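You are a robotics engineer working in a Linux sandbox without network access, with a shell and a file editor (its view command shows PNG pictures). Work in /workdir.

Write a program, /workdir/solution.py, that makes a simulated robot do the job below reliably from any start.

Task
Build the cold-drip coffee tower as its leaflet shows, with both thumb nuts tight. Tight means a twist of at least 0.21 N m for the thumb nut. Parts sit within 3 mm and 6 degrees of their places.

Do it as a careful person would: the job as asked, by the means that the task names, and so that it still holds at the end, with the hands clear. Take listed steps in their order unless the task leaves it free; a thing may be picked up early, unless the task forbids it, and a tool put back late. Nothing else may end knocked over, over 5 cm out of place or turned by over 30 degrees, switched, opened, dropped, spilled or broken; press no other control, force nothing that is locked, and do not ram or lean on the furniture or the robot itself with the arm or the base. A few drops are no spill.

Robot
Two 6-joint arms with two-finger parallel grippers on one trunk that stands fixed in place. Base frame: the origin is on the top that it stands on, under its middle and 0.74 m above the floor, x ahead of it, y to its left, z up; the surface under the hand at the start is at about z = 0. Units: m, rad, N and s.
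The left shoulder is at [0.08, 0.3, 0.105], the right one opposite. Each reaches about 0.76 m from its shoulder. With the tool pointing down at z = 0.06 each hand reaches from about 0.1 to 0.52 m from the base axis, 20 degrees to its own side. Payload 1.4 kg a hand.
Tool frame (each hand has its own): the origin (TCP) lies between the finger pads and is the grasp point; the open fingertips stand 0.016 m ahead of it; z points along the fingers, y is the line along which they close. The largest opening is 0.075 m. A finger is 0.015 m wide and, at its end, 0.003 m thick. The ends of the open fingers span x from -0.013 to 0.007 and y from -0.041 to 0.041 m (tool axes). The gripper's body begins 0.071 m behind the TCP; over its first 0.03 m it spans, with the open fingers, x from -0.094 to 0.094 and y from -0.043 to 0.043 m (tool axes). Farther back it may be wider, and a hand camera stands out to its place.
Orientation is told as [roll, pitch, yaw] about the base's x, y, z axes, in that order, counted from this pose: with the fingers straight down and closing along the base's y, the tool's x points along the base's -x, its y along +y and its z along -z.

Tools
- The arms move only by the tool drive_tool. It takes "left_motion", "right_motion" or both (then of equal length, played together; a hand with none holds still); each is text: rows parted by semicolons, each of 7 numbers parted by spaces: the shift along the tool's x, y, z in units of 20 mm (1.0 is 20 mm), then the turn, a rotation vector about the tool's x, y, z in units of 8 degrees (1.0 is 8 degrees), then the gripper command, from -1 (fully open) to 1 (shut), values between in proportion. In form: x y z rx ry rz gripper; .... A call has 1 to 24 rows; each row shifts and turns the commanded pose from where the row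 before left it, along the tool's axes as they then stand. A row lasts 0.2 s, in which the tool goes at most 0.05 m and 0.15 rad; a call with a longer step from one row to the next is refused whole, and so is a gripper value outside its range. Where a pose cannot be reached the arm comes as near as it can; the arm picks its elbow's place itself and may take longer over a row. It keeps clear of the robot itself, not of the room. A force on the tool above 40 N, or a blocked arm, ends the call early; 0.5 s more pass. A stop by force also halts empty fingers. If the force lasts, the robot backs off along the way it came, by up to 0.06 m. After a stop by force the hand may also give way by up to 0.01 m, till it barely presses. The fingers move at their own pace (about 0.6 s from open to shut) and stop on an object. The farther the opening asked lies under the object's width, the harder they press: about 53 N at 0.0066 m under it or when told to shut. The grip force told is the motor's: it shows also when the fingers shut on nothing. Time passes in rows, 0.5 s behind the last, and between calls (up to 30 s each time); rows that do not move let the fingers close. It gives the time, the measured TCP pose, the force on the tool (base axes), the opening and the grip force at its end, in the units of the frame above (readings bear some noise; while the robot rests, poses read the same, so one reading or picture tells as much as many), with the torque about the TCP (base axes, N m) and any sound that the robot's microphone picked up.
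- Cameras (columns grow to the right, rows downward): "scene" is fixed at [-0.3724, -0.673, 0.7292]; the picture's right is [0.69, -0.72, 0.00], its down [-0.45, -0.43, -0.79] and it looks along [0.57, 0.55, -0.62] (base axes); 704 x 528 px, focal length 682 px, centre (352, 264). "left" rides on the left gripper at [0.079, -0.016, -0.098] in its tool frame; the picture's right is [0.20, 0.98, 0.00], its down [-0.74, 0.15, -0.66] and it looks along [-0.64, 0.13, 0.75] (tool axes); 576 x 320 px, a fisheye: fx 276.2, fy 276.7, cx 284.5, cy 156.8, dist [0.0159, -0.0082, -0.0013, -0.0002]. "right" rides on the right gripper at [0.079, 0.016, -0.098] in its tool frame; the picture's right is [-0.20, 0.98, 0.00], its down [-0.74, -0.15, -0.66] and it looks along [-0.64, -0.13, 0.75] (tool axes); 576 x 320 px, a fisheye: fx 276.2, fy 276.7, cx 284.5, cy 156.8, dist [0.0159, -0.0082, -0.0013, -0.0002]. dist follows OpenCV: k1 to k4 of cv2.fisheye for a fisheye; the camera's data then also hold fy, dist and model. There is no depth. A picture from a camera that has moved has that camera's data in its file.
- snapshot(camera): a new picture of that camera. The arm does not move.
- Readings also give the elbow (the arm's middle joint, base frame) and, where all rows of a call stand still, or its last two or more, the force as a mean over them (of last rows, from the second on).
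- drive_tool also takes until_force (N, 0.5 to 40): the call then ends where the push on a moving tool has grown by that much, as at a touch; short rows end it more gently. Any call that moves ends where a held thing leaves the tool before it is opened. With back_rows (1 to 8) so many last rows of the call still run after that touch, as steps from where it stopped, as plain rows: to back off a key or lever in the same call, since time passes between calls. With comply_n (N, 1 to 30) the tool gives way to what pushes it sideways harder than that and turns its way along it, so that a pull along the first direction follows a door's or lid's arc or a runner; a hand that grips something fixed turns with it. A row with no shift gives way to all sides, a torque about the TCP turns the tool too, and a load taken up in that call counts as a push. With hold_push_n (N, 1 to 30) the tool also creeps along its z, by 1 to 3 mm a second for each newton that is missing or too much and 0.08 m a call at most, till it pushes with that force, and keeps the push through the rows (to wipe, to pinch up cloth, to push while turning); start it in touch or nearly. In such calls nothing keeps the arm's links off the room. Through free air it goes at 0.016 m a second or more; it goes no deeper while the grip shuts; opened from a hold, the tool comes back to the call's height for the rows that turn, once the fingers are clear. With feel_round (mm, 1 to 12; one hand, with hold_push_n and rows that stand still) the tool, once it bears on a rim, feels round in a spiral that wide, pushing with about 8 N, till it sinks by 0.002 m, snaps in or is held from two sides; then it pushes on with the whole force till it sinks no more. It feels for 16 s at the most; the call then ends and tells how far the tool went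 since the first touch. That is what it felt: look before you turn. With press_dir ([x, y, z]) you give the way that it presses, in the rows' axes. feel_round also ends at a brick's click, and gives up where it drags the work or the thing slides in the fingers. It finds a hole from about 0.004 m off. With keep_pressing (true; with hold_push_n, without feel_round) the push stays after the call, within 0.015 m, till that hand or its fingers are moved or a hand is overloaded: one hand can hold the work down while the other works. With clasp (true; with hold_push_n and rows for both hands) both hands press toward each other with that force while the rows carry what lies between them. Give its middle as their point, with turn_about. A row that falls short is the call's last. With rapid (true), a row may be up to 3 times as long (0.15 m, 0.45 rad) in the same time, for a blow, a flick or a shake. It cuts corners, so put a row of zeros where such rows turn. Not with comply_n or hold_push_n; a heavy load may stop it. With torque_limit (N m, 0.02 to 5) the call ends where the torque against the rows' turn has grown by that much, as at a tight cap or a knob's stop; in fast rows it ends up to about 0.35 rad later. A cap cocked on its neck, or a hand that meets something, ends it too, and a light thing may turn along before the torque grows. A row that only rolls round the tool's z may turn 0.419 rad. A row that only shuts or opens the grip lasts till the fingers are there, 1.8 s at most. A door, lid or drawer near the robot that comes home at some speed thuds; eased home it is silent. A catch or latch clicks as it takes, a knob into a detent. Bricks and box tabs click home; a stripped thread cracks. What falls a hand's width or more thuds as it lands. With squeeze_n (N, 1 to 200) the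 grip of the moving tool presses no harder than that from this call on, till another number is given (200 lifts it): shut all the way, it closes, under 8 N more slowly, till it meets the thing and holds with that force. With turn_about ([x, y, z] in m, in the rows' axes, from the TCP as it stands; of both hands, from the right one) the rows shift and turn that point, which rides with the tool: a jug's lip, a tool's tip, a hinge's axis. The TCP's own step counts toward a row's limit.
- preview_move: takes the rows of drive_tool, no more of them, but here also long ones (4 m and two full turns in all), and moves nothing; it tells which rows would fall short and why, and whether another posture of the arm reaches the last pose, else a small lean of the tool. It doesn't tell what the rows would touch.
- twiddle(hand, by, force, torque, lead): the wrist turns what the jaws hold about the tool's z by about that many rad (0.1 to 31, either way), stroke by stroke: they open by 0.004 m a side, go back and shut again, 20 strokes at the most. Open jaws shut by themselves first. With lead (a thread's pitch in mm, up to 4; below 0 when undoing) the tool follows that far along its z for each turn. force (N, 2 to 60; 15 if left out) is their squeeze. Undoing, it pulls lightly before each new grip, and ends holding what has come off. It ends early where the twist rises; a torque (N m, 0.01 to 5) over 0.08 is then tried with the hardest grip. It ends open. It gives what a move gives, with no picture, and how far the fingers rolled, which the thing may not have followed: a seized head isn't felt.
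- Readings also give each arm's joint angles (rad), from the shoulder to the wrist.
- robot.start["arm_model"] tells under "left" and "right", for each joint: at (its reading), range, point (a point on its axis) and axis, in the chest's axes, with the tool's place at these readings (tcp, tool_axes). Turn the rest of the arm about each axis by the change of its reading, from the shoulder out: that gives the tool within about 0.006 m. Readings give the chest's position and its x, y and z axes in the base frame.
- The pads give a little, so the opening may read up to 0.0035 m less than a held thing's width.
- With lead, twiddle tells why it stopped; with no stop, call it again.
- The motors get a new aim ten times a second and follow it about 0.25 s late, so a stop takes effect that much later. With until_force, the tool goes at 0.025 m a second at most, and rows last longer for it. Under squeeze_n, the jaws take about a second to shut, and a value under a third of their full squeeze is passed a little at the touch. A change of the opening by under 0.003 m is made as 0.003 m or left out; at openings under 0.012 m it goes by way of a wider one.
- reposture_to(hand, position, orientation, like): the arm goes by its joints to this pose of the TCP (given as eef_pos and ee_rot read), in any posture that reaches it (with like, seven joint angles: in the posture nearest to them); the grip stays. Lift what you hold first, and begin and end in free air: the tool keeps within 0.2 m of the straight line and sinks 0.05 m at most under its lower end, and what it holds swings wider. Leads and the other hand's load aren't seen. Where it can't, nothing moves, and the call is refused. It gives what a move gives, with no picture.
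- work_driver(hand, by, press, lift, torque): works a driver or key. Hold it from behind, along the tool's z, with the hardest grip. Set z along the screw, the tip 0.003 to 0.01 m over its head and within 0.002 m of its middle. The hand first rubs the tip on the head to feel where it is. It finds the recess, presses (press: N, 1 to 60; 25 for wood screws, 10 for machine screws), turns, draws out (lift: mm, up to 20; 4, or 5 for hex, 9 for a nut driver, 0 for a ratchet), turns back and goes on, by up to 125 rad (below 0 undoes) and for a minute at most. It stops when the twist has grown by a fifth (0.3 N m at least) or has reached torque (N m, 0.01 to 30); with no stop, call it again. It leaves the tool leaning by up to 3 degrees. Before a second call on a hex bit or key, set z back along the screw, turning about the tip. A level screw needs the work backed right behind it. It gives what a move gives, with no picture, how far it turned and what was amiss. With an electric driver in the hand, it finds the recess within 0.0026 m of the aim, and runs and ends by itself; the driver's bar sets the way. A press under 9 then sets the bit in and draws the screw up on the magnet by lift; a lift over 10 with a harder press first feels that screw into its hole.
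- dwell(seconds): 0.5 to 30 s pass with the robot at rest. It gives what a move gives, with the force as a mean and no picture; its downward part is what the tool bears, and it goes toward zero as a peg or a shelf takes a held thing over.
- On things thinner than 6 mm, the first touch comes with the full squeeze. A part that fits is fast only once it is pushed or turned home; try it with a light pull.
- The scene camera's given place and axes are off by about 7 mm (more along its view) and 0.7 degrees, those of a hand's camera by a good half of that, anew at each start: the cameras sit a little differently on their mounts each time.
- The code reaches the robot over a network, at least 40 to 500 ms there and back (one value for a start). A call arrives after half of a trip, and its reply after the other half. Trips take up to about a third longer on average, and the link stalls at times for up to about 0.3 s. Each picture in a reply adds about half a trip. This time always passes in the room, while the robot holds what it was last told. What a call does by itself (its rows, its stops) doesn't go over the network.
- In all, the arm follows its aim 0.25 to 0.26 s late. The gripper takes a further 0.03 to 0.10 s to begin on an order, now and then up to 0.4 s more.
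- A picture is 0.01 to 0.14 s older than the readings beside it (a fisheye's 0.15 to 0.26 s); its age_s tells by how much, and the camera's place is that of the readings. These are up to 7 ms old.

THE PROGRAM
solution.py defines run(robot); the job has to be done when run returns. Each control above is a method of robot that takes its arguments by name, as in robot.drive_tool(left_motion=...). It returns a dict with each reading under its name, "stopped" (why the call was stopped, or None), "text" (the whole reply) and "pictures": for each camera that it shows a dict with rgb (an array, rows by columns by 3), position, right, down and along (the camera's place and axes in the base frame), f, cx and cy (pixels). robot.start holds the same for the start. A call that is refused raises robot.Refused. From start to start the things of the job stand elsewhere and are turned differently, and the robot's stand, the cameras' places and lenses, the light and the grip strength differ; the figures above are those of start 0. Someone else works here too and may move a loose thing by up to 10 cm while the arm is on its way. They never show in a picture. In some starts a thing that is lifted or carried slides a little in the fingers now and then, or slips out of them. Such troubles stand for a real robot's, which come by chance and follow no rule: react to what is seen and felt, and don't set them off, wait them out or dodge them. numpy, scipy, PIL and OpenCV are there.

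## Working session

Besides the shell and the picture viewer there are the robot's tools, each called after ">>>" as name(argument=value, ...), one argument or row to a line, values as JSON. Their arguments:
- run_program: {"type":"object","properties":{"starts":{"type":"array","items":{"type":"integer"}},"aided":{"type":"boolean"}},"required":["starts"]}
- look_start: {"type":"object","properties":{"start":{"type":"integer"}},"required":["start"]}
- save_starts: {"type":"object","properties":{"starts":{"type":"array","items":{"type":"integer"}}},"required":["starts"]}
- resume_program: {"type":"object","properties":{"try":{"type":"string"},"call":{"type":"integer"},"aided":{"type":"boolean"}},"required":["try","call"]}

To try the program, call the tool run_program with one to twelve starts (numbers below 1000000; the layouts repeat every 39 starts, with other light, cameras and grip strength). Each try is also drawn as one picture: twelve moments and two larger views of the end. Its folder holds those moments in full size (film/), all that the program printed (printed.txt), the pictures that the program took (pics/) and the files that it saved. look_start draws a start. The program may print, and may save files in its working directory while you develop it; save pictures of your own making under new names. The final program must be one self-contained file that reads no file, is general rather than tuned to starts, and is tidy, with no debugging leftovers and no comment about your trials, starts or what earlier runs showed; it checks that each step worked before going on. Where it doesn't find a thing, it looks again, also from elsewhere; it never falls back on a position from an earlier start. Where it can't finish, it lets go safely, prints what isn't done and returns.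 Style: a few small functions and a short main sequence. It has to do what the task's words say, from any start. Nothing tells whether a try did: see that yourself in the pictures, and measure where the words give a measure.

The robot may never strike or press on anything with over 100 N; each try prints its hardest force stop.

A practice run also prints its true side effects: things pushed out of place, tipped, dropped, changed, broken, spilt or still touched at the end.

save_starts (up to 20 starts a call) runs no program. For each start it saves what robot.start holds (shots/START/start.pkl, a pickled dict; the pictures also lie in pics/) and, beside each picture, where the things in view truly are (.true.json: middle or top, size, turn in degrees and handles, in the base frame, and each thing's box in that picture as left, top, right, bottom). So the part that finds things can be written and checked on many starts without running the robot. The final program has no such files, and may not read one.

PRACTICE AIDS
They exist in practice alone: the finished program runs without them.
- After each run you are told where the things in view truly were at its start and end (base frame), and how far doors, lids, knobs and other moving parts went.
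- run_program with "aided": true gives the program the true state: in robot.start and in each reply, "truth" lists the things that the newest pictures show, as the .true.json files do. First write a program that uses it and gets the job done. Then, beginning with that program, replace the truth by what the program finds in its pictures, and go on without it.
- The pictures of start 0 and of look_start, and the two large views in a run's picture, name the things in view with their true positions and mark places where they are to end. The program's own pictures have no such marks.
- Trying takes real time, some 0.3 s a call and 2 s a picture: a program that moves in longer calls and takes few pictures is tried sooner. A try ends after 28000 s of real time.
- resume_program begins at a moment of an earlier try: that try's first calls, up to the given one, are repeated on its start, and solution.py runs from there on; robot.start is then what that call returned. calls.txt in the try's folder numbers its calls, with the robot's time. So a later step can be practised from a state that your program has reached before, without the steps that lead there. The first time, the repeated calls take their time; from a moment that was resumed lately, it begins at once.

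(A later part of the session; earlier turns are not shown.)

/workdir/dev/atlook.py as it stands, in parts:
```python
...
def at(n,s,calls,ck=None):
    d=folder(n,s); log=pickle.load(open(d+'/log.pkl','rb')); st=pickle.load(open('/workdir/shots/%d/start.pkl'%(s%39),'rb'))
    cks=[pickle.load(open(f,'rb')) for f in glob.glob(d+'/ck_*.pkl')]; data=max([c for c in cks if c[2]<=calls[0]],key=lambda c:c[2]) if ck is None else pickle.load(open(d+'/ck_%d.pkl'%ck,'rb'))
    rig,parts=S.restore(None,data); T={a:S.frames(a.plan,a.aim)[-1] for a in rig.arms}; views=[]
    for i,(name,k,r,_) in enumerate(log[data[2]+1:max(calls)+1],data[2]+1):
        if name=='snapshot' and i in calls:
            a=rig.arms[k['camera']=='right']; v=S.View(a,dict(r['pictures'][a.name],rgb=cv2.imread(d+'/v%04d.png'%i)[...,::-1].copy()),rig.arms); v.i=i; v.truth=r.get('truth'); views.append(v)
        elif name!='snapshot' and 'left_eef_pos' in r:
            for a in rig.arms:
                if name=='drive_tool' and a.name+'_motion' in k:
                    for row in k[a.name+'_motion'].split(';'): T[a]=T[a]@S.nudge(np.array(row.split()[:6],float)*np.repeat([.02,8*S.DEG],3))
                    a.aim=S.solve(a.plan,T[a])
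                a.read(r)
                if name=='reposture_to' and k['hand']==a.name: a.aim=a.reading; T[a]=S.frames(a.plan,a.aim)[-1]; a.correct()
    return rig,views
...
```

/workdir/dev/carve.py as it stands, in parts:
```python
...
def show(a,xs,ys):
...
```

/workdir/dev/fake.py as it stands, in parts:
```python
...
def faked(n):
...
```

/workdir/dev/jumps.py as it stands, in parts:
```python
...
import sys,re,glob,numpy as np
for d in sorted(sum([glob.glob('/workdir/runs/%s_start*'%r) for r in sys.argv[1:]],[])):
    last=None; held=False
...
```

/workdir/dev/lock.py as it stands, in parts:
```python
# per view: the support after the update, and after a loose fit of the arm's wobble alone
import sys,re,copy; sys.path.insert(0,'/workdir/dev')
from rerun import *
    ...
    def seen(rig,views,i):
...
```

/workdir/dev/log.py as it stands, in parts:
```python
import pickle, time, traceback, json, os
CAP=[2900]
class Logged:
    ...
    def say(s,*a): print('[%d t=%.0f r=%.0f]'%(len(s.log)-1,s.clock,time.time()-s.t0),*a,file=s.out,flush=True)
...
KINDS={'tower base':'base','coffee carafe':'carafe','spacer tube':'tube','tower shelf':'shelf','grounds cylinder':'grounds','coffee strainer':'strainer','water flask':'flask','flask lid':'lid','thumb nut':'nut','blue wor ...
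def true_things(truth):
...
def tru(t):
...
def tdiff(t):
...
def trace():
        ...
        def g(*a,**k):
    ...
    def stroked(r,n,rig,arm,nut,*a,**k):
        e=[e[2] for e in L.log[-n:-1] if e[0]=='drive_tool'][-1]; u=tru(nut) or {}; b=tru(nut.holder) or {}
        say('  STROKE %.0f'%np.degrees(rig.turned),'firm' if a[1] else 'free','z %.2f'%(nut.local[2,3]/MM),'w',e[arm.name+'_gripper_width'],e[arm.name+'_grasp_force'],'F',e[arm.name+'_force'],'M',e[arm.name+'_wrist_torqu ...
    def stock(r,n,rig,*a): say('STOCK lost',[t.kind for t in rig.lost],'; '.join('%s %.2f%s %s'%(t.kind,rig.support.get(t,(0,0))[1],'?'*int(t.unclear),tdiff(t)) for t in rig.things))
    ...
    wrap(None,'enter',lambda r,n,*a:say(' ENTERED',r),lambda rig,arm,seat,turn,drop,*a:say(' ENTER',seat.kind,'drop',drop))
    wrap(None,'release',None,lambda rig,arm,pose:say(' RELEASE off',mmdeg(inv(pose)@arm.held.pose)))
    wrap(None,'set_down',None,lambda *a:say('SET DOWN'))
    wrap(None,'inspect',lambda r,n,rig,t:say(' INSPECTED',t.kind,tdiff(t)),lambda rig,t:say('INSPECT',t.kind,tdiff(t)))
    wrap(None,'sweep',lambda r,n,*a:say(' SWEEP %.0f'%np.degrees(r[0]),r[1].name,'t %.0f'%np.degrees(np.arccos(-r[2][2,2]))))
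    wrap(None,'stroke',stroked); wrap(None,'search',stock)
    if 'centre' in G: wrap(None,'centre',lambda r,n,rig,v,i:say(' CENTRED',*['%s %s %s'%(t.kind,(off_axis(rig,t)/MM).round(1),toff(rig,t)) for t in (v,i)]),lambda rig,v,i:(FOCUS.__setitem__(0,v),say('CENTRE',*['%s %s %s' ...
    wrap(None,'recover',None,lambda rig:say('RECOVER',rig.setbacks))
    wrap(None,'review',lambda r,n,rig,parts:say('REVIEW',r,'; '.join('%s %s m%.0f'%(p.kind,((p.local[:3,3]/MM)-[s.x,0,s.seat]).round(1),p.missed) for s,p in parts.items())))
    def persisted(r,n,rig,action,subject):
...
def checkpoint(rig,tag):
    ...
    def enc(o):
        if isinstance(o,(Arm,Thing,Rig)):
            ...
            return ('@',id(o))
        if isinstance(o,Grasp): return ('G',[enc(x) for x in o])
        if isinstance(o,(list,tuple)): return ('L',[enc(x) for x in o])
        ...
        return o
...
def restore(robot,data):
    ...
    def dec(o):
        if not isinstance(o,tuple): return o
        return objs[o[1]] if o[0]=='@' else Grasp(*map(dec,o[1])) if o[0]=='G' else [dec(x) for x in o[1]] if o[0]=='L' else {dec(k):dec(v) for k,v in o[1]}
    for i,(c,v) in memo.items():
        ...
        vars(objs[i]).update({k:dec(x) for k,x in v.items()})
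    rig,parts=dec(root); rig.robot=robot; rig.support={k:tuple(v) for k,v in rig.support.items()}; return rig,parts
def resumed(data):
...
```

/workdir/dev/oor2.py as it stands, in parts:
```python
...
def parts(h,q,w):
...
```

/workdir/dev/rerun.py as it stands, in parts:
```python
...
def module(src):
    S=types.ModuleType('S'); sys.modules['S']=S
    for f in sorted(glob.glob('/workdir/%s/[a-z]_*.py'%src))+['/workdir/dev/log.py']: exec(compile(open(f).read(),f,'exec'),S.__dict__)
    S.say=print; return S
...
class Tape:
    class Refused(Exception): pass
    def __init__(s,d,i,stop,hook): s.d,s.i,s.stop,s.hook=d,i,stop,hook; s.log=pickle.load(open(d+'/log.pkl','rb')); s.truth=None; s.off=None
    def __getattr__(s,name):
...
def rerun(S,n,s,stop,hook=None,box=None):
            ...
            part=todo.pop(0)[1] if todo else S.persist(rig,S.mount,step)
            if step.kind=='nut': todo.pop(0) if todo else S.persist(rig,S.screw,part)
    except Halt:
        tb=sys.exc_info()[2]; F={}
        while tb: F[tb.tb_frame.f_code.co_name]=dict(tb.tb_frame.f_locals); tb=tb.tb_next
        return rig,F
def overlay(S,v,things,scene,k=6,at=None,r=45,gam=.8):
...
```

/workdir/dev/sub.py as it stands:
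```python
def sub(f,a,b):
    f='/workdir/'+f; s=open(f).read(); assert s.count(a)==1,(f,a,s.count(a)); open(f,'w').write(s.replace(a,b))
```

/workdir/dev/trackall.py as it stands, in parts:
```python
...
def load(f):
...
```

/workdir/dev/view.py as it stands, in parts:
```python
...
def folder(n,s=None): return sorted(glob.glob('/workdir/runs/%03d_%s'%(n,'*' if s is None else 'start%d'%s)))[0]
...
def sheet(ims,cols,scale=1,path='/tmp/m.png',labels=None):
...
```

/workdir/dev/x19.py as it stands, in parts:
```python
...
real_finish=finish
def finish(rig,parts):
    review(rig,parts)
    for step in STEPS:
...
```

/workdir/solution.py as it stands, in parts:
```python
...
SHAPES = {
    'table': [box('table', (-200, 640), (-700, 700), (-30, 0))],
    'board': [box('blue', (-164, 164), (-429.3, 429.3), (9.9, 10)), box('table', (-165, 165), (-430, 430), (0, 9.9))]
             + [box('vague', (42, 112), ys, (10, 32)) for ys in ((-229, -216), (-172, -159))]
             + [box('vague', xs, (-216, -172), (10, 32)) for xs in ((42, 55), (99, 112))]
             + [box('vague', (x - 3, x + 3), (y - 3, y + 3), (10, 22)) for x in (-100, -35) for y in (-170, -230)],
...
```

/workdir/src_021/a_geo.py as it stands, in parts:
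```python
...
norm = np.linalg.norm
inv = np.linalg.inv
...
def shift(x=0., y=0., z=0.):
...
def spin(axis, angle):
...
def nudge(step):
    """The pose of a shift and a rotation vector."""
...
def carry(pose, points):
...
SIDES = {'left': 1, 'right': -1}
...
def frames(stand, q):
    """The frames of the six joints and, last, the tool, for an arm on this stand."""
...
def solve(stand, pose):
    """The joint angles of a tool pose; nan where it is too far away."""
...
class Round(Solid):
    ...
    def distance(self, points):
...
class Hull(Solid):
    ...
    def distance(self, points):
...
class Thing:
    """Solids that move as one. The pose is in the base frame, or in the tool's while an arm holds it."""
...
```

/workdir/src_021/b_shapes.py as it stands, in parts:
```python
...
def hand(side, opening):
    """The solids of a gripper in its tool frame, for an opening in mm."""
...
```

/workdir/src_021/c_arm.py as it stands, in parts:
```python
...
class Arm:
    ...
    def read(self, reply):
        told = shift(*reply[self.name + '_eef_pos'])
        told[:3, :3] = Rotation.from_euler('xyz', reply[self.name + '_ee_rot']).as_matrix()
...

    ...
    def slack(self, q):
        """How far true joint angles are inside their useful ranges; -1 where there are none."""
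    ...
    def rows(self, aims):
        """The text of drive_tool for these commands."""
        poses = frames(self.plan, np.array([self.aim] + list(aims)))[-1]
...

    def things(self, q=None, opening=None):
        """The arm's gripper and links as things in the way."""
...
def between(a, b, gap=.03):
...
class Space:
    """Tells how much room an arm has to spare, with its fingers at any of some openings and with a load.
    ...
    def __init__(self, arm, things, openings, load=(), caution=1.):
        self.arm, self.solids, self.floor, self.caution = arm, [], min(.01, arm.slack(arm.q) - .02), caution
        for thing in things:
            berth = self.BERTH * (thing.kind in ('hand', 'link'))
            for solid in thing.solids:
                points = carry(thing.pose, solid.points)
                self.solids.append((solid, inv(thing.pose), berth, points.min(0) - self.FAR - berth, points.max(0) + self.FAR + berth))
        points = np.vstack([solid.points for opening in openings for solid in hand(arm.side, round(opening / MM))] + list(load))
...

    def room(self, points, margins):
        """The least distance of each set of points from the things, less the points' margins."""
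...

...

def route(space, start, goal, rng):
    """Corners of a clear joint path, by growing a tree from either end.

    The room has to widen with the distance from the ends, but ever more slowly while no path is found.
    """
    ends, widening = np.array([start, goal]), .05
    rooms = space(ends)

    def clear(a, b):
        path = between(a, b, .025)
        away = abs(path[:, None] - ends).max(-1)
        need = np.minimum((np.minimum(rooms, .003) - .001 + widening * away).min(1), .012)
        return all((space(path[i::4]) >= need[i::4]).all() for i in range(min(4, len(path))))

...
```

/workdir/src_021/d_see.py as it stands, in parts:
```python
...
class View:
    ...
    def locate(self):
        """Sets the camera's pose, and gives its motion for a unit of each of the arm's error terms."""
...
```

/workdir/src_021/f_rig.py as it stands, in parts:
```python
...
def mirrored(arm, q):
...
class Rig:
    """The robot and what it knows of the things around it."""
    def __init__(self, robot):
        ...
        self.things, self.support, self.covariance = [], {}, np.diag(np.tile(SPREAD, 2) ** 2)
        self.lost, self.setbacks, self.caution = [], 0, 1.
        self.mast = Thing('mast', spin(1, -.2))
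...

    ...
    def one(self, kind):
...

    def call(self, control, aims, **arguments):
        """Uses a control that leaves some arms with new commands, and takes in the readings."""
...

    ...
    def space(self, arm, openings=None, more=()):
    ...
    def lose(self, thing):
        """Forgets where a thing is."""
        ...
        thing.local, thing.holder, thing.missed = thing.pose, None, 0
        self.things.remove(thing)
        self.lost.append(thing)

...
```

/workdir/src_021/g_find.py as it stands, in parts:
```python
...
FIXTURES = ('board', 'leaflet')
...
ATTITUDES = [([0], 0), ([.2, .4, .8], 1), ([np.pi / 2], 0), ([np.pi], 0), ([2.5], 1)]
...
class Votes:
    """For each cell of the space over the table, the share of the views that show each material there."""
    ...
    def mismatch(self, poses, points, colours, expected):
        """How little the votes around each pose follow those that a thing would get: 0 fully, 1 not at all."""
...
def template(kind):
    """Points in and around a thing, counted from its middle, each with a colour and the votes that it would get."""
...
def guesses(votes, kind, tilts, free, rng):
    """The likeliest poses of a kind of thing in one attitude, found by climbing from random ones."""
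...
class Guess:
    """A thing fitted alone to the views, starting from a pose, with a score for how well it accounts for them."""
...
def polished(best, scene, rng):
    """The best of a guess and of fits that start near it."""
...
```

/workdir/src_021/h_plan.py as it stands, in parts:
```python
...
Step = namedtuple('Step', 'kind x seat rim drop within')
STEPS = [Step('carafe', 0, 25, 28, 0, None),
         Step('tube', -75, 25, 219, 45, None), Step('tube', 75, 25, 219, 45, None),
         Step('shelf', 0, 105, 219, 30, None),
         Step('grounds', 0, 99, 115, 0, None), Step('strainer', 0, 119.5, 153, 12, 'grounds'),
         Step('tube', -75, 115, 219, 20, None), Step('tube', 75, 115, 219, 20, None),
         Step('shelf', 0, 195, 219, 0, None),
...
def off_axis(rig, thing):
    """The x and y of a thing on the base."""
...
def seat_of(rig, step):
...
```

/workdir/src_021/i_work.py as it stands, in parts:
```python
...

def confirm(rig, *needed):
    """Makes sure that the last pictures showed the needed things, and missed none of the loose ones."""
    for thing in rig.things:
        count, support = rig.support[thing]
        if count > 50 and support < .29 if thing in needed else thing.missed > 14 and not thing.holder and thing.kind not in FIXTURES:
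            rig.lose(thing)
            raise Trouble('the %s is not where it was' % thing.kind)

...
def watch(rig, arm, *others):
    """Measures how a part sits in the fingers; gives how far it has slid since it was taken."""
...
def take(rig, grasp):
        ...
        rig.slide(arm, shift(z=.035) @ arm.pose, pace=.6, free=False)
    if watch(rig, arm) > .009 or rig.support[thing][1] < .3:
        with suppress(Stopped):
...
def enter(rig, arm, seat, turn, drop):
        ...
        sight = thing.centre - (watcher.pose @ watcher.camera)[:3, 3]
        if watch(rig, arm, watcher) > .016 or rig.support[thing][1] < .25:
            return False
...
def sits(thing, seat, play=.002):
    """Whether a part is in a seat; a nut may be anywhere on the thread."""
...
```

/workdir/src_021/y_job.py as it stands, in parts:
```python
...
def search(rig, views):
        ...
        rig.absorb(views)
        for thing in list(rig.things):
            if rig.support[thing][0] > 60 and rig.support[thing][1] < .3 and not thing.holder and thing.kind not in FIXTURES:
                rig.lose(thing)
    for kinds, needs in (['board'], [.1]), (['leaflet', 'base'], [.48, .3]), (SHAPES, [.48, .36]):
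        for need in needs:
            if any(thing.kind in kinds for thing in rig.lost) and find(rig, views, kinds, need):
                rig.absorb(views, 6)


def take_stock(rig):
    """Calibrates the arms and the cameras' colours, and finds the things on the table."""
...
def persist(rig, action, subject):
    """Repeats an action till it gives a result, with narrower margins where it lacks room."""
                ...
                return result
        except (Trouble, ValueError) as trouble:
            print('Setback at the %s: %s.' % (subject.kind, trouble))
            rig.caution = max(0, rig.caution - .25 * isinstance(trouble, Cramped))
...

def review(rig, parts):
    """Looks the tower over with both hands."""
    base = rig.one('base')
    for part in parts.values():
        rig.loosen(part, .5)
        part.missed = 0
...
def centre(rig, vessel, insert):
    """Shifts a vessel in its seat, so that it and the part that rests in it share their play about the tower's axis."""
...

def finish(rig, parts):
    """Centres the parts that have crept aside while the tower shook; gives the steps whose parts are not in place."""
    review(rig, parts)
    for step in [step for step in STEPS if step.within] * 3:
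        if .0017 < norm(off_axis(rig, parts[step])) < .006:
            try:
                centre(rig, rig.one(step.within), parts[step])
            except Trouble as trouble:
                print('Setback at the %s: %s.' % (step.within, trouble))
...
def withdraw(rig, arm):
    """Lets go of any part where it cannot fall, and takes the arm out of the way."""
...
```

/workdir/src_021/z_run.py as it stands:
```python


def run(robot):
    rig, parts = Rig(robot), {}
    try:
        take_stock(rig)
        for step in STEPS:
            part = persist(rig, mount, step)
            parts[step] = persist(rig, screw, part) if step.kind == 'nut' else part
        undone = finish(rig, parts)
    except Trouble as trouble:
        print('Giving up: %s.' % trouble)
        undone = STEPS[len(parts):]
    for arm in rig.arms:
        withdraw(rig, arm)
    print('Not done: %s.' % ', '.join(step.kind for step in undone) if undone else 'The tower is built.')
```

```bash
cd /workdir; export OMP_NUM_THREADS=1 OPENBLAS_NUM_THREADS=1; cat > /tmp/e.py <<'E'
import sys; sys.path.insert(0,'/workdir/dev')
from sub import sub
f='src/c_arm.py'
sub(f,"""        for thing in things:
            berth =""","""        self.count = 1 + len(things)
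        for number, thing in enumerate(things, 1):
            berth =""")
sub(f,"self.solids.append((solid, inv(thing.pose), berth,","self.solids.append((number, solid, inv(thing.pose), berth,")
a=open('/workdir/'+f).read(); i=a.index("    def room(self, points, margins):"); j=a.index("def route(")
open('/workdir/'+f,'w').write(a[:i]+'''    def gaps(self, points, margins):
        """The least distance of each set of points from the table and from each thing, less the points' margins."""
        flat, size, reach = points.reshape(-1, 3), points.shape[1], margins.max()
        columns, least = flat.T.copy(), np.full((self.count, len(points)), self.FAR)
        lowest, highest = columns.min(1) - reach, columns.max(1) + reach
        least[0] = np.minimum(least[0], (points[..., 2] - margins).min(1))
        for number, solid, into, berth, low, high in self.solids:
            if (lowest < high).all() and (highest > low).all():
                near = np.flatnonzero(((columns > low[:, None] - reach) & (columns < high[:, None] + reach)).all(0))
                np.minimum.at(least[number], near // size, solid.distance(carry(into, flat[near])) - berth - margins[near % size])
        return least

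    def rooms(self, q):
        """For each posture: the room from the table, from each thing, from the upper arm and from the arm's foot."""
        out = np.full((len(q), self.count + 2), -1.)
        able = np.flatnonzero(self.arm.slack(q) > self.floor)
        for part in (able[i:i + 40] for i in range(0, len(able), 40)):
            chain = frames(self.arm.stand, q[part])
            points = carry(chain[-1], self.points)
            links = [self.gaps(carry(chain[joint], centres), np.full(len(centres), radius)) for joint, centres, radius in self.balls]
            x, y, z = np.moveaxis(carry(inv(chain[1]), points[:, ::5]), -1, 0)
            own = np.sqrt(x ** 2 + y ** 2 + (z - np.clip(z, -.02, .27)) ** 2).min(1) - .062 - .006 * self.caution
            foot = norm(points[:, ::5] - [.06, .3 * self.arm.side, .04], axis=-1).min(1) - .105 - .01 * self.caution
            out[part] = np.vstack([np.min([self.gaps(points, self.margins)] + links, 0), own, foot]).T
        return out

    def __call__(self, q):
        return self.rooms(np.reshape(q, (-1, 6))).min(1).reshape(np.shape(q)[:-1])


'''+a[j:])
sub(f,"""    The room has to widen with the distance from the ends, but ever more slowly while no path is found.
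""","""    The room has to widen with the distance from the ends, but ever more slowly while no path is found.
    Being too near one thing at an end gives no leave to touch another.
""")
sub(f,"""    rooms = space(ends)
""","""    rooms = space.rooms(ends)
    rooms = np.minimum(rooms, np.clip(rooms.min(1, keepdims=True), 0, .003)) - .001
""")
sub(f,"""        away = abs(path[:, None] - ends).max(-1)
        need = np.minimum((np.minimum(rooms, .003) - .001 + widening * away).min(1), .012)
        return all((space(path[i::4]) >= need[i::4]).all()""","""        need = np.minimum((rooms + widening * abs(path[:, None] - ends).max(-1, keepdims=True)).min(1), .012)
        return all((space.rooms(path[i::4]) >= need[i::4]).all()""")

f='src/i_work.py'
sub(f,'''def confirm(rig, *needed):''','''def shows(rig, thing):
    """Whether the last pictures showed a thing; as glare can hide its edges, less will do after each setback."""
    return rig.support[thing][1] > .29 / (1 + rig.setbacks / 2)


def confirm(rig, *needed):''')
sub(f,"""        count, support = rig.support[thing]
        if count > 50 and support < .29 if thing in needed else thing.missed > 14 and not thing.holder and thing.kind not in FIXTURES:
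""","""        hidden = thing in needed and rig.support[thing][0] > 50 and not shows(rig, thing)
        if hidden or thing.missed > 14 and not thing.holder and thing.kind not in FIXTURES:
""")
sub(f,"if watch(rig, arm) > .009 or rig.support[thing][1] < .3:","if watch(rig, arm) > .009 or not shows(rig, thing):")
sub(f,"if watch(rig, arm, watcher) > .016 or rig.support[thing][1] < .25:","if watch(rig, arm, watcher) > .016 or not shows(rig, thing):")
E
python3 /tmp/e.py; grep -n "missed" src/*.py | cut -c1-170; cat runs/0{18,19,20,21}_start*/out.txt | grep -E "look .. " | awk '{for(i=1;i<=NF;i++) if($i=="look"){split($(i+3),a,"/"); if(a[2]<.36) print $(i+2),a[1],a[2]}}' | sort | uniq -c | sort -k4 | head -40
```

```text
src/a_geo.py:234:        self.rested, self.missed, self.unclear = None, 0, False
src/f_rig.py:189:        thing.local, thing.holder, thing.missed = thing.pose, None, 0
src/f_rig.py:217:            thing.missed = max(0, thing.missed + min(count, 80) * (.25 - support))
src/i_work.py:26:    """Makes sure that the last pictures showed the needed things, and missed none of the loose ones."""
src/i_work.py:29:        if hidden or thing.missed > 14 and not thing.holder and thing.kind not in FIXTURES:
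src/i_work.py:148:    arm.held, thing.holder, thing.local, thing.missed = None, None, pose, 0
src/y_job.py:85:        part.missed = 0
src/y_job.py:122:    return [step for step, part in parts.items() if part.missed > 14 or not sits(part, seat_of(rig, step._replace(within=None)), .0024)]
      1 strainer 99 0.07
      1 lid 62 0.17
      1 flask 170 0.32
      1 lid 241 0.33
      1 lid 284 0.33
      1 lid 289 0.35
```

```bash
cd /workdir; for d in runs/0{18,19,20,21}_start*; do grep -oE "MISS [a-z]+ [0-9]+" $d/out.txt | awk -v d=${d#runs/} '{if($3>m[$2])m[$2]=$3} END{s="";for(k in m) if(m[k]>7) s=s" "k":"m[k]; if(s) print d,s}'; done; grep -h REVIEW runs/0{19,20,21}_start*/out.txt | grep -oE "[a-z]+ \[[^]]*\] m[1-9][0-9]*" | head
```

```text
018_start40  tube:10
018_start48  shelf:17
018_start55  shelf:21 tube:16
018_start59  carafe:13
018_start62  strainer:16
019_start83  strainer:14
019_start85  shelf:18
019_start90  flask:13
019_start96  flask:9
020_start122  shelf:8 nut:8
020_start142  flask:12 base:8 grounds:9 tube:8 carafe:14
020_start145  carafe:16
020_start148  carafe:18
021_start157  grounds:18
021_start159  nut:16
021_start160  base:9
021_start189  base:12 carafe:475
021_start194  nut:15 carafe:14
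strainer [-0.1 -2.7 -0.3] m1
strainer [ 1.8  1.  -0.2] m1
carafe [1.3 0.6 0.3] m29
carafe [1.3 1.3 0.1] m22
```

```bash
cd /workdir; export OMP_NUM_THREADS=1 OPENBLAS_NUM_THREADS=1; cat > /tmp/e.py <<'E'
import sys; sys.path.insert(0,'/workdir/dev')
from sub import sub
f='src/f_rig.py'
sub(f,"self.lost, self.setbacks, self.caution = [], 0, 1.","self.lost, self.mounted, self.setbacks, self.caution = [], {}, 0, 1.")
sub(f,"""        self.things.remove(thing)
""","""        self.mounted = {step: part for step, part in self.mounted.items() if part is not thing}
        self.things.remove(thing)
""")
sub(f,'''    def call(self, control''','''    def resting(self):
        """The things that may get moved, apart from those in the hands."""
        return [thing for thing in self.things if thing.kind not in FIXTURES and thing.holder not in self.arms]

    def call(self, control''')
f='src/i_work.py'
sub(f,"""and missed none of the loose ones.\"\"\"
    for thing in rig.things:
        hidden = thing in needed and rig.support[thing][0] > 50 and not shows(rig, thing)
        if hidden or thing.missed > 14 and not thing.holder and thing.kind not in FIXTURES:
""","""and that no other keeps failing to show.\"\"\"
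    for thing in rig.resting():
        if thing in needed and rig.support[thing][0] > 50 and not shows(rig, thing) or thing.missed > (40 if thing.holder else 14):
""")
f='src/y_job.py'
sub(f,"""        for thing in list(rig.things):
            if rig.support[thing][0] > 60 and rig.support[thing][1] < .3 and not thing.holder and thing.kind not in FIXTURES:
""","""        for thing in rig.resting():
            if rig.support[thing][0] > 60 and rig.support[thing][1] < (.2 if thing.holder else .3):
""")
sub(f,'''def review(rig, parts):
    """Looks the tower over with both hands."""
    base = rig.one('base')
    for part in parts.values():
''','''def build(rig):
    """Takes the steps in their order, and one again if its part leaves the tower before a shelf covers its seat."""
    for _ in range(2 * len(STEPS)):
        covered = max([STEPS.index(step) for step in rig.mounted if step.kind == 'shelf'], default=0)
        for step in [step for step in STEPS[covered:] if step not in rig.mounted][:1]:
            part = persist(rig, mount, step)
            rig.mounted[step] = persist(rig, screw, part) if step.kind == 'nut' else part


def review(rig):
    """Looks the tower over with both hands."""
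    base = rig.one('base')
    for part in rig.mounted.values():
''')
sub(f,'''def finish(rig, parts):
    """Centres the parts that have crept aside while the tower shook; gives the steps whose parts are not in place."""
    review(rig, parts)
    for step in [step for step in STEPS if step.within] * 3:
        if .0017 < norm(off_axis(rig, parts[step])) < .006:
            try:
                centre(rig, rig.one(step.within), parts[step])
''','''def finish(rig):
    """Centres the parts that have crept aside while the tower shook."""
    review(rig)
    for step in [step for step in STEPS if step.within] * 3:
        if step in rig.mounted and .0017 < norm(off_axis(rig, rig.mounted[step])) < .006:
            try:
                centre(rig, rig.one(step.within), rig.mounted[step])
''')
sub(f,'''            review(rig, parts)
    return [step for step, part in parts.items() if part.missed > 14 or not sits(part, seat_of(rig, step._replace(within=None)), .0024)]
''','''            review(rig)


def done(rig, step):
    """Whether the part of a step was last seen in its place."""
    part = rig.mounted.get(step)
    return part and part.missed < 14 and sits(part, seat_of(rig, step._replace(within=None)), .0024)
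''')
open('/workdir/src/z_run.py','w').write('''

def run(robot):
    rig = Rig(robot)
    try:
        take_stock(rig)
        build(rig)
        finish(rig)
    except Trouble as trouble:
        print('Giving up: %s.' % trouble)
    for arm in rig.arms:
        withdraw(rig, arm)
    undone = [step.kind for step in STEPS if not done(rig, step)]
    print('Not done: %s.' % ', '.join(undone) if undone else 'The tower is built.')
''')
f='dev/log.py'
sub(f,"lambda r,n,rig,parts:say('REVIEW',r,","lambda r,n,rig:say('REVIEW',r,")
sub(f,"for s,p in parts.items())))","for s,p in rig.mounted.items())))")
sub(f,"        if isinstance(o,Grasp): return","        if isinstance(o,Step): return ('S',list(o))\n        if isinstance(o,Grasp): return")
sub(f,"return objs[o[1]] if o[0]=='@' else","return objs[o[1]] if o[0]=='@' else Step(*o[1]) if o[0]=='S' else")
sub(f,"rig,parts=dec(root); rig.robot=robot;","rig,parts=dec(root); rig.robot=robot; rig.mounted={};")
sub(f,"CAP=[2900]","CAP=[3300]")
f='dev/rerun.py'
sub(f,"            if step.kind=='nut': todo.pop(0) if todo else S.persist(rig,S.screw,part)\n","            if step.kind=='nut': todo.pop(0) if todo else S.persist(rig,S.screw,part)\n            rig.mounted[step]=part\n        S.finish(rig)\n")
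E
python3 /tmp/e.py; sed -i 's/finish(rig,parts)/finish(rig)/g; s/review(rig,parts)/review(rig)/g; s/parts\[step\]/rig.mounted[step]/' dev/x19.py; ./mk.sh full
cat > /tmp/t.py <<'E'
import sys,time; sys.path.insert(0,'/workdir/dev')
from rerun import *
for s,c in (189,81),(160,85):
    S=module('src'); S.say=lambda *a:0
    data=pickle.load(open(folder(21,s)+'/ck_1.pkl','rb')); rig,parts=S.restore(None,data); arm=rig.arms[1]
    for k in range(3):
        t=time.time(); C=S.route(rig.space(arm),arm.q,S.mirrored(arm,S.PARK),rig.rng); path=np.vstack([S.between(a,b,.03) for a,b in zip(C,C[1:])])
        print(s,len(C),'%.1fs'%(time.time()-t),(S.Space(arm,rig.things+[rig.mast],[arm.width])(path)*1e3).round(0)[:16])
E
python3 /tmp/t.py; (timeout 500 python3 dev/fake.py 7 2>&1 | tail -3 | cut -c1-200) & (timeout 500 python3 dev/fake.py 19 x19 2>&1 | tail -3| cut -c1-200); wait
```

```text
189 3 2.8s [ 2.  1.  2.  2.  3.  2.  1.  2.  6. 10. 10. 16. 22. 25. 25. 25.]
189 3 2.3s [ 2.  2.  1.  2.  4.  6. 11. 18. 22. 25. 25. 25. 25. 25. 25. 25.]
189 3 2.1s [ 2.  2.  2.  3.  3.  3.  2.  2.  3.  5.  5.  9.  7. 13. 18. 25.]
160 3 2.5s [ 2.  1.  1.  4.  9. 19. 25. 25. 25. 25. 25. 25. 25. 25. 25. 25.]
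160 4 3.1s [ 2.  1.  1.  2.  4.  4.  5.  9. 13. 19. 24. 25. 25. 25. 25. 25.]
160 4 2.2s [ 2.  1.  1.  1.  1.  3.  6. 11. 19. 25. 25. 25. 25. 25. 25. 25.]
The tower is built.
1213.399999999997 70.99908018112183 732
The tower is built.
1068.1999999999973 77.5647120475769 675
```

```bash
cd /workdir; export OMP_NUM_THREADS=1 OPENBLAS_NUM_THREADS=1; sed -n '/^def route/,$p' src/c_arm.py; cat > dev/routes.py <<'E'
# collects the route problems of a dry run that have no straight answer
import sys,copy,pickle; sys.path.insert(0,'/workdir/dev')
from fake import *
n=int(sys.argv[1]); rig=faked(n); S.Rig.__init__=lambda self,robot:vars(self).update(vars(rig)); S.take_stock=lambda r:None
cases=[]; real=S.route
def route(space,a,b,rng):
    r=real(space,a,b,rng)
    if len(r)>2:
        sp=copy.copy(space); sp.arm=copy.copy(space.arm); sp.arm.held=sp.arm.grasp=None; cases.append((sp,a,b))
    return r
S.route=route; S.final(S.L); print(S.__name__,len(cases))
import types
sys.modules[S.Space.__module__]=S
pickle.dump(cases,open('/tmp/routes_%d.pkl'%n,'wb'))
E
(for n in 33 7; do timeout 250 python3 dev/routes.py $n 2>&1 | tail -2; done) & (for n in 4 22; do timeout 250 python3 dev/routes.py $n 2>&1 | tail -2; done); wait
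```

```text
def route(space, start, goal, rng):
    """Corners of a clear joint path, by growing a tree from either end.

    The room has to widen with the distance from the ends, but ever more slowly while no path is found.
    Being too near one thing at an end gives no leave to touch another.
    """
    ends, widening = np.array([start, goal]), .05
    rooms = space.rooms(ends)
    rooms = np.minimum(rooms, np.clip(rooms.min(1, keepdims=True), 0, .003)) - .001

    def clear(a, b):
        path = between(a, b, .025)
        need = np.minimum((rooms + widening * abs(path[:, None] - ends).max(-1, keepdims=True)).min(1), .012)
        return all((space.rooms(path[i::4]) >= need[i::4]).all() for i in range(min(4, len(path))))

    def branch(tree, q):
        node = min(tree, key=lambda node: norm(node[-1] - q))
        return node + [q] if clear(node[-1], q) else None

    trees = [[[start]], [[goal]]]
    path = [start, goal] if clear(start, goal) else None
    for attempt in range(1500):
        if path:
            break
        grown, other, widening = trees[attempt % 2], trees[1 - attempt % 2], .05 / (1 + (attempt / 500) ** 3)
        node = grown[rng.integers(len(grown))][-1]
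        lifted = solve(space.arm.stand, shift(*rng.normal([0, 0, .07], .04)) @ frames(space.arm.stand, node)[-1])
        q = lifted if attempt % 3 == 0 else node + rng.normal([0, -.2, -.2, 0, 0, 0], .3) * rng.uniform(.1, 1.5)
        limb = space(q) > .1 * widening and branch(grown, q)
        if limb:
            grown.append(limb)
            rest = branch(other, q)
            path = rest and (limb + rest[-2::-1])[::1 - 2 * (attempt % 2)]
    if not path:
        raise Trouble('no clear way for the %s arm' % space.arm.name)
    corners = [0]
    while corners[-1] < len(path) - 1:
        corners.append(next(j for j in range(len(path) - 1, 0, -1) if j == corners[-1] + 1 or clear(path[corners[-1]], path[j])))
    return [path[i] for i in corners]
The tower is built.
S 21
The tower is built.
S 29
The tower is built.
S 28
The tower is built.
S 34
```

```bash
cd /workdir; export OMP_NUM_THREADS=1 OPENBLAS_NUM_THREADS=1; cat > dev/routebench.py <<'E'
import sys,time,inspect; sys.path.insert(0,'/workdir/dev')
from rerun import *
S=module('src'); S.say=lambda *a:0
cases=[c for f in sorted(glob.glob('/tmp/routes_*.pkl')) for c in pickle.load(open(f,'rb'))]
for s in 189,160:
    rig,parts=S.restore(None,pickle.load(open(folder(21,s)+'/ck_1.pkl','rb'))); arm=rig.arms[1]; cases+=[(rig.space(arm),arm.q,S.mirrored(arm,S.PARK))]*3
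src=open('/workdir/src/c_arm.py').read(); src=src[src.index('def route'):].replace("    if not path:\n","    global TRIED; TRIED=attempt\n    if not path:\n")
V={'old':[],
'back':[("        lifted = solve(space.arm.stand, shift(*rng.normal([0, 0, .07], .04)) @ frames(space.arm.stand, node)[-1])\n",
"        up, back = rng.uniform(0, .1, 2)\n        lifted = solve(space.arm.stand, shift(*rng.normal([0, 0, up], rng.uniform(0, .04))) @ frames(space.arm.stand, node)[-1] @ shift(z=-back))\n"),
("attempt % 3 == 0","attempt % 3")]}
V['back2']=[(V['back'][0][0],V['back'][0][1].replace('rng.uniform(0, .1, 2)','rng.exponential(.05, 2)').replace('rng.uniform(0, .04)','rng.exponential(.015)')),("attempt % 3 == 0","attempt % 3")]
for name in sys.argv[1:]:
    t=src
    for a,b in V[name]: assert a in t; t=t.replace(a,b)
    exec(t,S.__dict__); R=[]; rng=np.random.default_rng(0)
    for sp,a,b in cases:
        t0=time.time()
        try: C=S.route(sp,a,b,rng)
        except S.Trouble: R.append((1500,time.time()-t0,0,0)); continue
        p=np.vstack([S.between(x,y,.02) for x,y in zip(C,C[1:])]); r=sp(p); R.append((S.TRIED,time.time()-t0,(r<.005).sum(),len(p)))
    R=np.array(R); print(name,len(R),'tries',np.percentile(R[:,0],[50,80,90,95,100]).round(),'>300:',(R[:,0]>300).sum(),'time %.0f'%R[:,1].sum(),'grazing',R[:,2].sum(),'length',R[:,3].mean().round(),R[-6:,0])
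E
timeout 550 python3 dev/routebench.py old & timeout 550 python3 dev/routebench.py back back2; wait
```

```text
old 118 tries [  5.  13. 106. 623. 989.] >300: 9 time 27 grazing 96.0 length 108.0 [741. 809. 635. 651. 621. 989.]
back 118 tries [   5.   33.  166.  981. 1417.] >300: 10 time 32 grazing 91.0 length 107.0 [ 973.  679.  829.  607. 1291. 1345.]
back2 118 tries [   4.   32.  214. 1001. 1459.] >300: 9 time 36 grazing 106.0 length 105.0 [1219. 1027. 1069.  727. 1459.  997.]
```

```bash
cd /workdir; export OMP_NUM_THREADS=1 OPENBLAS_NUM_THREADS=1; cat > dev/audit.py <<'E'
# for each jump of a thing that no hand holds: the least distance between it and the commanded path of the hands
import sys; sys.path.insert(0,'/workdir/dev')
from rerun import *
S=module('src'); from scipy.spatial.transform import Rotation
def pose(r,h):
    T=S.shift(*r[h+'_eef_pos']); T[:3,:3]=Rotation.from_euler('xyz',r[h+'_ee_rot']).as_matrix(); return T@S.DOWN
HP={h:np.vstack([s.points for s in S.hand(k,50)])[::3] for h,k in S.SIDES.items()}
for run in sys.argv[1:]:
  for d in sorted(glob.glob('/workdir/runs/%s_start*'%run)):
    log=pickle.load(open(d+'/log.pkl','rb')); r=log[0][2]; paths={}; seen={}; out=[]; tcp={}
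    for i,(n,k,rep,_) in enumerate(log):
        paths[i]=[]
        if n=='drive_tool':
            for h in S.SIDES:
                if h+'_motion' in k:
                    T=pose(r,h)
                    for row in k[h+'_motion'].split(';'): T=T@S.nudge(np.array(row.split(),float)[:6]*np.repeat([.02,8*S.DEG],3)); paths[i].append((h,T))
        if 'left_eef_pos' in rep: r=rep
        T=[t for t in rep.get('truth') or [] if t['name'] in S.KINDS]
        for name in {t['name'] for t in T}:
            now=[t for t in T if t['name']==name]; old=seen.get(name)
            if old and len(old[1])==len(now):
                for t in old[1]:
                    dist=min(np.linalg.norm(np.subtract(t['centre'],u['centre'])) for u in now)
                    gripped=any(old[2][h+'_grasp_force']>5 and np.linalg.norm(np.subtract(old[2][h+'_eef_pos'],t['centre']))<.09 for h in S.SIDES)
                    if dist>.006 and not gripped:
                        th=S.true_things([t])[0]; P=[p for j in range(old[0]+1,i+1) for p in paths[j]]
                        gap=min([th.distance(S.carry(T_,HP[h])).min() for h,T_ in P],default=9)
                        u=min(now,key=lambda u:np.linalg.norm(np.subtract(t['centre'],u['centre'])))
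                        if abs(u['centre'][2]-t['centre'][2])<.006 or t['centre'][2]<.06: out.append('%s@%d %dmm gap %d'%(S.KINDS[name],i,dist*1e3,gap*1e3))
            seen[name]=(i,now,r)
    if out: print(d[14:],'; '.join(out[:8]))
E
timeout 560 python3 dev/audit.py 018 019 020 021 | cut -c1-260
```

```text
018_start48 shelf@360 65mm gap 40
018_start55 shelf@797 10mm gap 21; tube@1313 6mm gap 53; nut@1313 8mm gap 45; shelf@1316 7mm gap 9; tube@1316 6mm gap 24; nut@1316 8mm gap 105; nut@1316 8mm gap 12
018_start56 shelf@506 6mm gap 108; shelf@506 12mm gap 18; strainer@506 8mm gap 68; tube@506 9mm gap 33; tube@506 9mm gap 85; nut@506 12mm gap 9; grounds@506 7mm gap 76; base@506 6mm gap 20
018_start59 carafe@53 54mm gap 4
018_start61 strainer@369 7mm gap 122; grounds@369 6mm gap 131; shelf@864 7mm gap 91; strainer@864 9mm gap 61; tube@864 10mm gap 42; nut@864 14mm gap 17; grounds@864 9mm gap 68; base@864 7mm gap 10
018_start62 strainer@249 72mm gap 30
019_start83 strainer@293 7mm gap -1
019_start85 shelf@177 64mm gap 47
019_start88 nut@301 146mm gap 9000
019_start90 flask@902 59mm gap 0
020_start145 carafe@52 70mm gap 11
020_start146 nut@427 83mm gap 12
020_start148 carafe@50 67mm gap 0
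021_start157 grounds@204 71mm gap 15
021_start158 flask@941 13mm gap 2
021_start159 nut@419 88mm gap 31
021_start160 carafe@85 69mm gap 17; base@85 67mm gap -3
021_start189 shelf@81 29mm gap 101; base@81 88mm gap -3; carafe@391 96mm gap 72; strainer@473 6mm gap 180; tube@473 6mm gap 125; tube@473 6mm gap 257; tube@475 6mm gap 172; tube@475 8mm gap 125
021_start194 carafe@51 55mm gap 5
```

```bash
cd /workdir; export OMP_NUM_THREADS=1 OPENBLAS_NUM_THREADS=1; cat > /tmp/e.py <<'E'
import sys; sys.path.insert(0,'/workdir/dev')
from sub import sub
sub('src/f_rig.py','''    def resting(self):
        """The things that may get moved, apart from those in the hands."""
        return [thing for thing in self.things if thing.kind not in FIXTURES and thing.holder not in self.arms]
''','''    def loose(self):
        """The things that may get out of place: those on the table, and those in the tower that no rod holds."""
        return [thing for thing in self.things if thing.kind not in FIXTURES and (
            not thing.holder or thing.holder in self.things and thing.kind not in ('tube', 'shelf', 'nut'))]
''')
sub('src/i_work.py',"rig.resting()","rig.loose()")
sub('src/y_job.py','''        for thing in rig.resting():
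            if rig.support[thing][0] > 60 and rig.support[thing][1] < (.2 if thing.holder else .3):
                rig.lose(thing)
    for kinds, needs in (['board'], [.1]), (['leaflet', 'base'], [.48, .3]), (SHAPES, [.48, .36]):
''','''    for kinds, needs in (['board'], [.1]), (['leaflet', 'base'], [.48, .3]), (SHAPES, [.48, .36]):
        for thing in rig.loose():
            if thing.kind in kinds and rig.support[thing][0] > 60 and rig.support[thing][1] < (.2 if thing.holder else .3):
                rig.lose(thing)
''')
sub('src/z_run.py',"except Trouble as trouble:","except (Trouble, ValueError) as trouble:")
sub('src/y_job.py',"""    except Trouble as trouble:
        print('The %s arm""","""    except (Trouble, ValueError) as trouble:
        print('The %s arm""")
E
python3 /tmp/e.py; ./mk.sh; python3 - <<'E'
import ast,re,collections
s=open('/workdir/solution.py').read(); t=ast.parse(s)
defs=set()
for n in ast.walk(t):
    if isinstance(n,(ast.FunctionDef,ast.ClassDef)): defs.add(n.name)
    if isinstance(n,ast.Name) and isinstance(n.ctx,ast.Store): defs.add(n.id)
    if isinstance(n,ast.Attribute) and isinstance(n.ctx,ast.Store): defs.add(n.attr)
    if isinstance(n,ast.alias): defs.add(n.asname or n.name)
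used={n.id for n in ast.walk(t) if isinstance(n,ast.Name) and isinstance(n.ctx,ast.Load)}|{n.attr for n in ast.walk(t) if isinstance(n,ast.Attribute) and isinstance(n.ctx,ast.Load)}
print('unused',defs-used)
for f in ast.walk(t):
    if isinstance(f,ast.FunctionDef):
        L={n.id for n in ast.walk(f) if isinstance(n,ast.Name) and isinstance(n.ctx,ast.Load)}
        u=({a.arg for a in f.args.args}|{n.id for n in ast.walk(f) if isinstance(n,ast.Name) and isinstance(n.ctx,ast.Store)})-L-{'_','self'}
        if u: print(f.name,u)
print(len(s.split('\n')),max(map(len,s.split('\n'))),sum(len(l)>130 for l in s.split('\n')),'DEV' in s)
E
grep -n "#" solution.py | grep -v -- "-----" | cut -c1-170
```

```text
unused {'_', 'run', '__call__'}
edges {'eye'}
2030 151 23 False
266:# Each thing has its origin under its middle, and z along its axis.
321:# How far each joint trails its command, unloaded and for each N m; the links' weights and their places.
324:# How far an arm may truly be from its readings: joint offsets, backlash, sag, a slowly changing
325:# rest, the shift and turn of its stand, and those of the camera on its mount.
554:# Each material's mean and spread in red against blue, in greenness and in brightness, all as logarithms.
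787:# The angle between edge points as the camera sees them, where it is not the usual one, and their noise in pixels.
845:# Joint angles of the left arm, mirrored for the right, from which the cameras cover the table.
898:    # ---- moving
992:    # ---- seeing
1068:# How a loose thing may rest: the tilts of its axis, and whether that tilt is free to change.
1291:# The leaflet's steps. In mm on the base: where a part goes, the height at which it rests, the height at
1292:# which it begins to fit closely, and how far it may slide home by itself; then the part that centres it.
1302:# Ways to hold round parts, the best first. In mm: their width, the point of the fingers that meets their axis, and its heights.
1501:# Doubts in mm and degrees: of a part in the fingers, in the tool's axes, and of the tower after a touch.
1503:# Where a part is offered to its seat, one try after the other: in mm along the holding camera's view, and across it.
1773:# The twist as read includes up to 0.17 N m of the joints' friction: readings for a nut that is seated, tight, and more than tight.
```

```bash
cd /workdir; export OMP_NUM_THREADS=1 OPENBLAS_NUM_THREADS=1; rm -rf src_tmp; cp -r src src_tmp; cp src_021/c_arm.py src_tmp/; cat > /tmp/t.py <<'E'
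import sys; sys.path.insert(0,'/workdir/dev')
from rerun import *
s=int(sys.argv[1]); S=module('src_tmp'); S.say=lambda *a:0
rig,F=rerun(S,21,s,133)
print(s,'lost',[t.kind for t in rig.lost],'mounted',[k.kind for k in rig.mounted],[(t.kind,t.holder and 1,S.tdiff(t),'%.2f'%rig.support[t][1]) for t in rig.things if t.kind in('carafe','base')])
E
(timeout 500 python3 /tmp/t.py 189 2>&1 | tail -3 | cut -c1-300) & (timeout 500 python3 /tmp/t.py 160 2>&1 | tail -3 | cut -c1-300); wait; rm -rf src_tmp; ./mk.sh full;  timeout 300 python3 dev/fake.py 33 x19 2>&1 | tail -2 | cut -c1-200
```

```text
Setback at the tube: the base is not where it was.
160 lost [] mounted ['carafe'] [('carafe', 1, 'err[-3.4 -3.2  2. ] tilt 1.2/0', '0.59'), ('base', None, 'err[-2.1 -2.4  1.5] tilt 0.0/0 yaw -64.1/-64.0', '0.67')]
Setback at the tube: the base is not where it was.
189 lost [] mounted [] [('base', None, 'err[-2.9 10.4  2.3] tilt 3.4/3 yaw -42.7/136.0', '0.73'), ('carafe', None, 'err[ 17.3  12.5 -32. ] tilt 163.1/90', '0.41')]
The tower is built.
1159.1999999999973 56.97362303733826 698
```

```bash
cd /workdir; export OMP_NUM_THREADS=1 OPENBLAS_NUM_THREADS=1; rm -rf src_tmp; cp -r src src_tmp; cp src_021/c_arm.py src_tmp/; cat > /tmp/t.py <<'E'
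import sys; sys.path.insert(0,'/workdir/dev')
from rerun import *
S=module('src_tmp'); S.say=lambda *a:0; real=S.find
def find(rig,views,kinds,need):
    if any(t.kind=='carafe' for t in rig.lost) and kinds is S.SHAPES:
        c=rig.one('carafe'); tr=np.array(S.tru(c)['centre'])+[0,.011,.002]; scene=rig.things+rig.fixed
        for v in views: v.locate()
        G=[S.Guess('carafe',S.shift(*tr)@S.spin(2,y)@S.spin(1,np.pi/2)@S.shift(*-c.middle),views,scene) for y in np.arange(12)*np.pi/6]
        print('from truth',[(round(g.support,2),round(g.score*1e4,1)) for g in G]); best=max(G,key=lambda g:g.score); best=S.polished(best,scene,np.random.default_rng(0)); print(best.support,best.score*1e4,S.tdiff(best.thing),len(best.views),len(views))
        sheet([overlay(S,v,[best.thing],scene,k=3,at=best.thing.centre,r=60) for v in best.views],3,path='/tmp/a.png')
        votes=S.Votes(views,[t for t in scene if t.kind not in('table','board')],.0045)
        for att in S.ATTITUDES[:4]:
            for cost,p in S.guesses(votes,'carafe',*att,np.random.default_rng(1))[:4]:
                t=S.Thing('carafe',p); g=S.Guess('carafe',p,views,scene); print(att[0],'%.2f'%cost,S.tdiff(t),'->',S.tdiff(g.thing),'%.2f %.1f'%(g.support,g.score*1e4))
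        pts,col,ex=S.template('carafe'); print('true cost',votes.mismatch((best.thing.pose@S.shift(*c.middle))[None],pts,col,ex))
        rig.guesses=[]; r=real(rig,views,kinds,need); print([(g.thing.kind,round(g.support,2),round(g.score*1e4,1),S.tdiff(g.thing)) for g in rig.guesses[:8]]); return r
    return real(rig,views,kinds,need)
S.find=find
rig,F=rerun(S,21,189,133)
E
timeout 550 python3 /tmp/t.py 2>&1 | cut -c1-700
```

```text
Setback at the tube: the base is not where it was.
from truth [(np.float64(0.34), np.float64(5.6)), (np.float64(0.1), np.float64(0.4)), (np.float64(0.18), np.float64(1.5)), (np.float64(0.13), np.float64(0.6)), (np.float64(0.62), np.float64(15.8)), (np.float64(0.68), np.float64(19.8)), (np.float64(0.68), np.float64(19.7)), (np.float64(0.16), np.float64(1.2)), (np.float64(0.13), np.float64(1.2)), (np.float64(0.11), np.float64(0.9)), (np.float64(0.13), np.float64(0.6)), (np.float64(0.34), np.float64(5.5))]
0.6857631268726633 19.949503732693064 err[3.  8.4 3.1] tilt 90.6/90 6 13
[0] 0.18 err[ 21.5   4.4 -21.9] tilt 0.0/90 -> err[ 20.1   3.5 -20.9] tilt 1.1/90 0.27 0.8
[0] 0.25 err[203.  -33.1  73.2] tilt 0.0/90 -> err[210.2 -33.8  74.5] tilt 10.9/90 0.09 -0.7
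[0] 0.25 err[122.8  63.2  69. ] tilt 0.0/90 -> err[124.5  65.5  69. ] tilt 5.4/90 0.05 -0.4
[0] 0.23 err[17.4  4.5  6. ] tilt 0.0/90 -> err[14.5  4.8 -7.8] tilt 2.6/90 0.18 1.4
[0.2, 0.4, 0.8] 0.18 err[ 19.8   7.3 -12.8] tilt 9.2/90 -> err[ 19.3   5.4 -16.3] tilt 4.9/90 0.26 0.8
[0.2, 0.4, 0.8] 0.23 err[200.2 -33.2  72.1] tilt 7.5/90 -> err[206.9 -35.7  72.5] tilt 2.8/90 0.07 -0.6
[0.2, 0.4, 0.8] 0.24 err[122.7  64.8  56.2] tilt 24.8/90 -> err[123.4  66.1  57.2] tilt 25.5/90 0.07 -1.1
[0.2, 0.4, 0.8] 0.25 err[188.3 -30.5  64.9] tilt 31.1/90 -> err[186.7 -27.4  61.3] tilt 29.3/90 0.05 -0.7
[1.5707963267948966] 0.29 err[200.  -36.2  62.1] tilt 90.0/90 -> err[205.  -36.5  63.3] tilt 88.8/90 0.09 -0.8
[1.5707963267948966] 0.35 err[119.1  66.9  37.8] tilt 90.0/90 -> err[113.2  63.7  31.7] tilt 92.4/90 0.04 -0.8
[1.5707963267948966] 0.36 err[ 22.5   9.1 -30.8] tilt 90.0/90 -> err[ 23.9   1.4 -30.4] tilt 94.0/90 0.13 0.5
[1.5707963267948966] 0.32 err[193.5 -27.3  78.7] tilt 90.0/90 -> err[193.6 -28.4  79.5] tilt 92.7/90 0.04 -0.5
[3.141592653589793] 0.20 err[120.3  58.9  74. ] tilt 180.0/90 -> err[120.3  61.1  76.4] tilt 177.3/90 0.04 -0.2
[3.141592653589793] 0.23 err[ 19.   7. -11.] tilt 180.0/90 -> err[ 19.1   5.1 -16.6] tilt 176.7/90 0.44 1.8
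[3.141592653589793] 0.26 err[201.7 -36.3  73.2] tilt 180.0/90 -> err[198.8 -43.3  72.6] tilt 170.7/90 0.10 -0.7
[3.141592653589793] 0.25 err[ 22.5   7.4 -38.7] tilt 180.0/90 -> err[ 20.6   6.2 -39. ] tilt 175.0/90 0.46 1.5
true cost [0.4898]
[('shelf', np.float64(0.83), np.float64(21.2), 'err[-7.1  8.4  2.1] tilt 0.0/0 yaw -74.1/-76.0'), ('carafe', np.float64(0.46), np.float64(1.8), 'err[ 19.8   4.6 -18.9] tilt 176.5/90'), ('carafe', np.float64(0.52), np.float64(1.9), 'err[ 17.3  12.  -32.6] tilt 165.2/90')]
```

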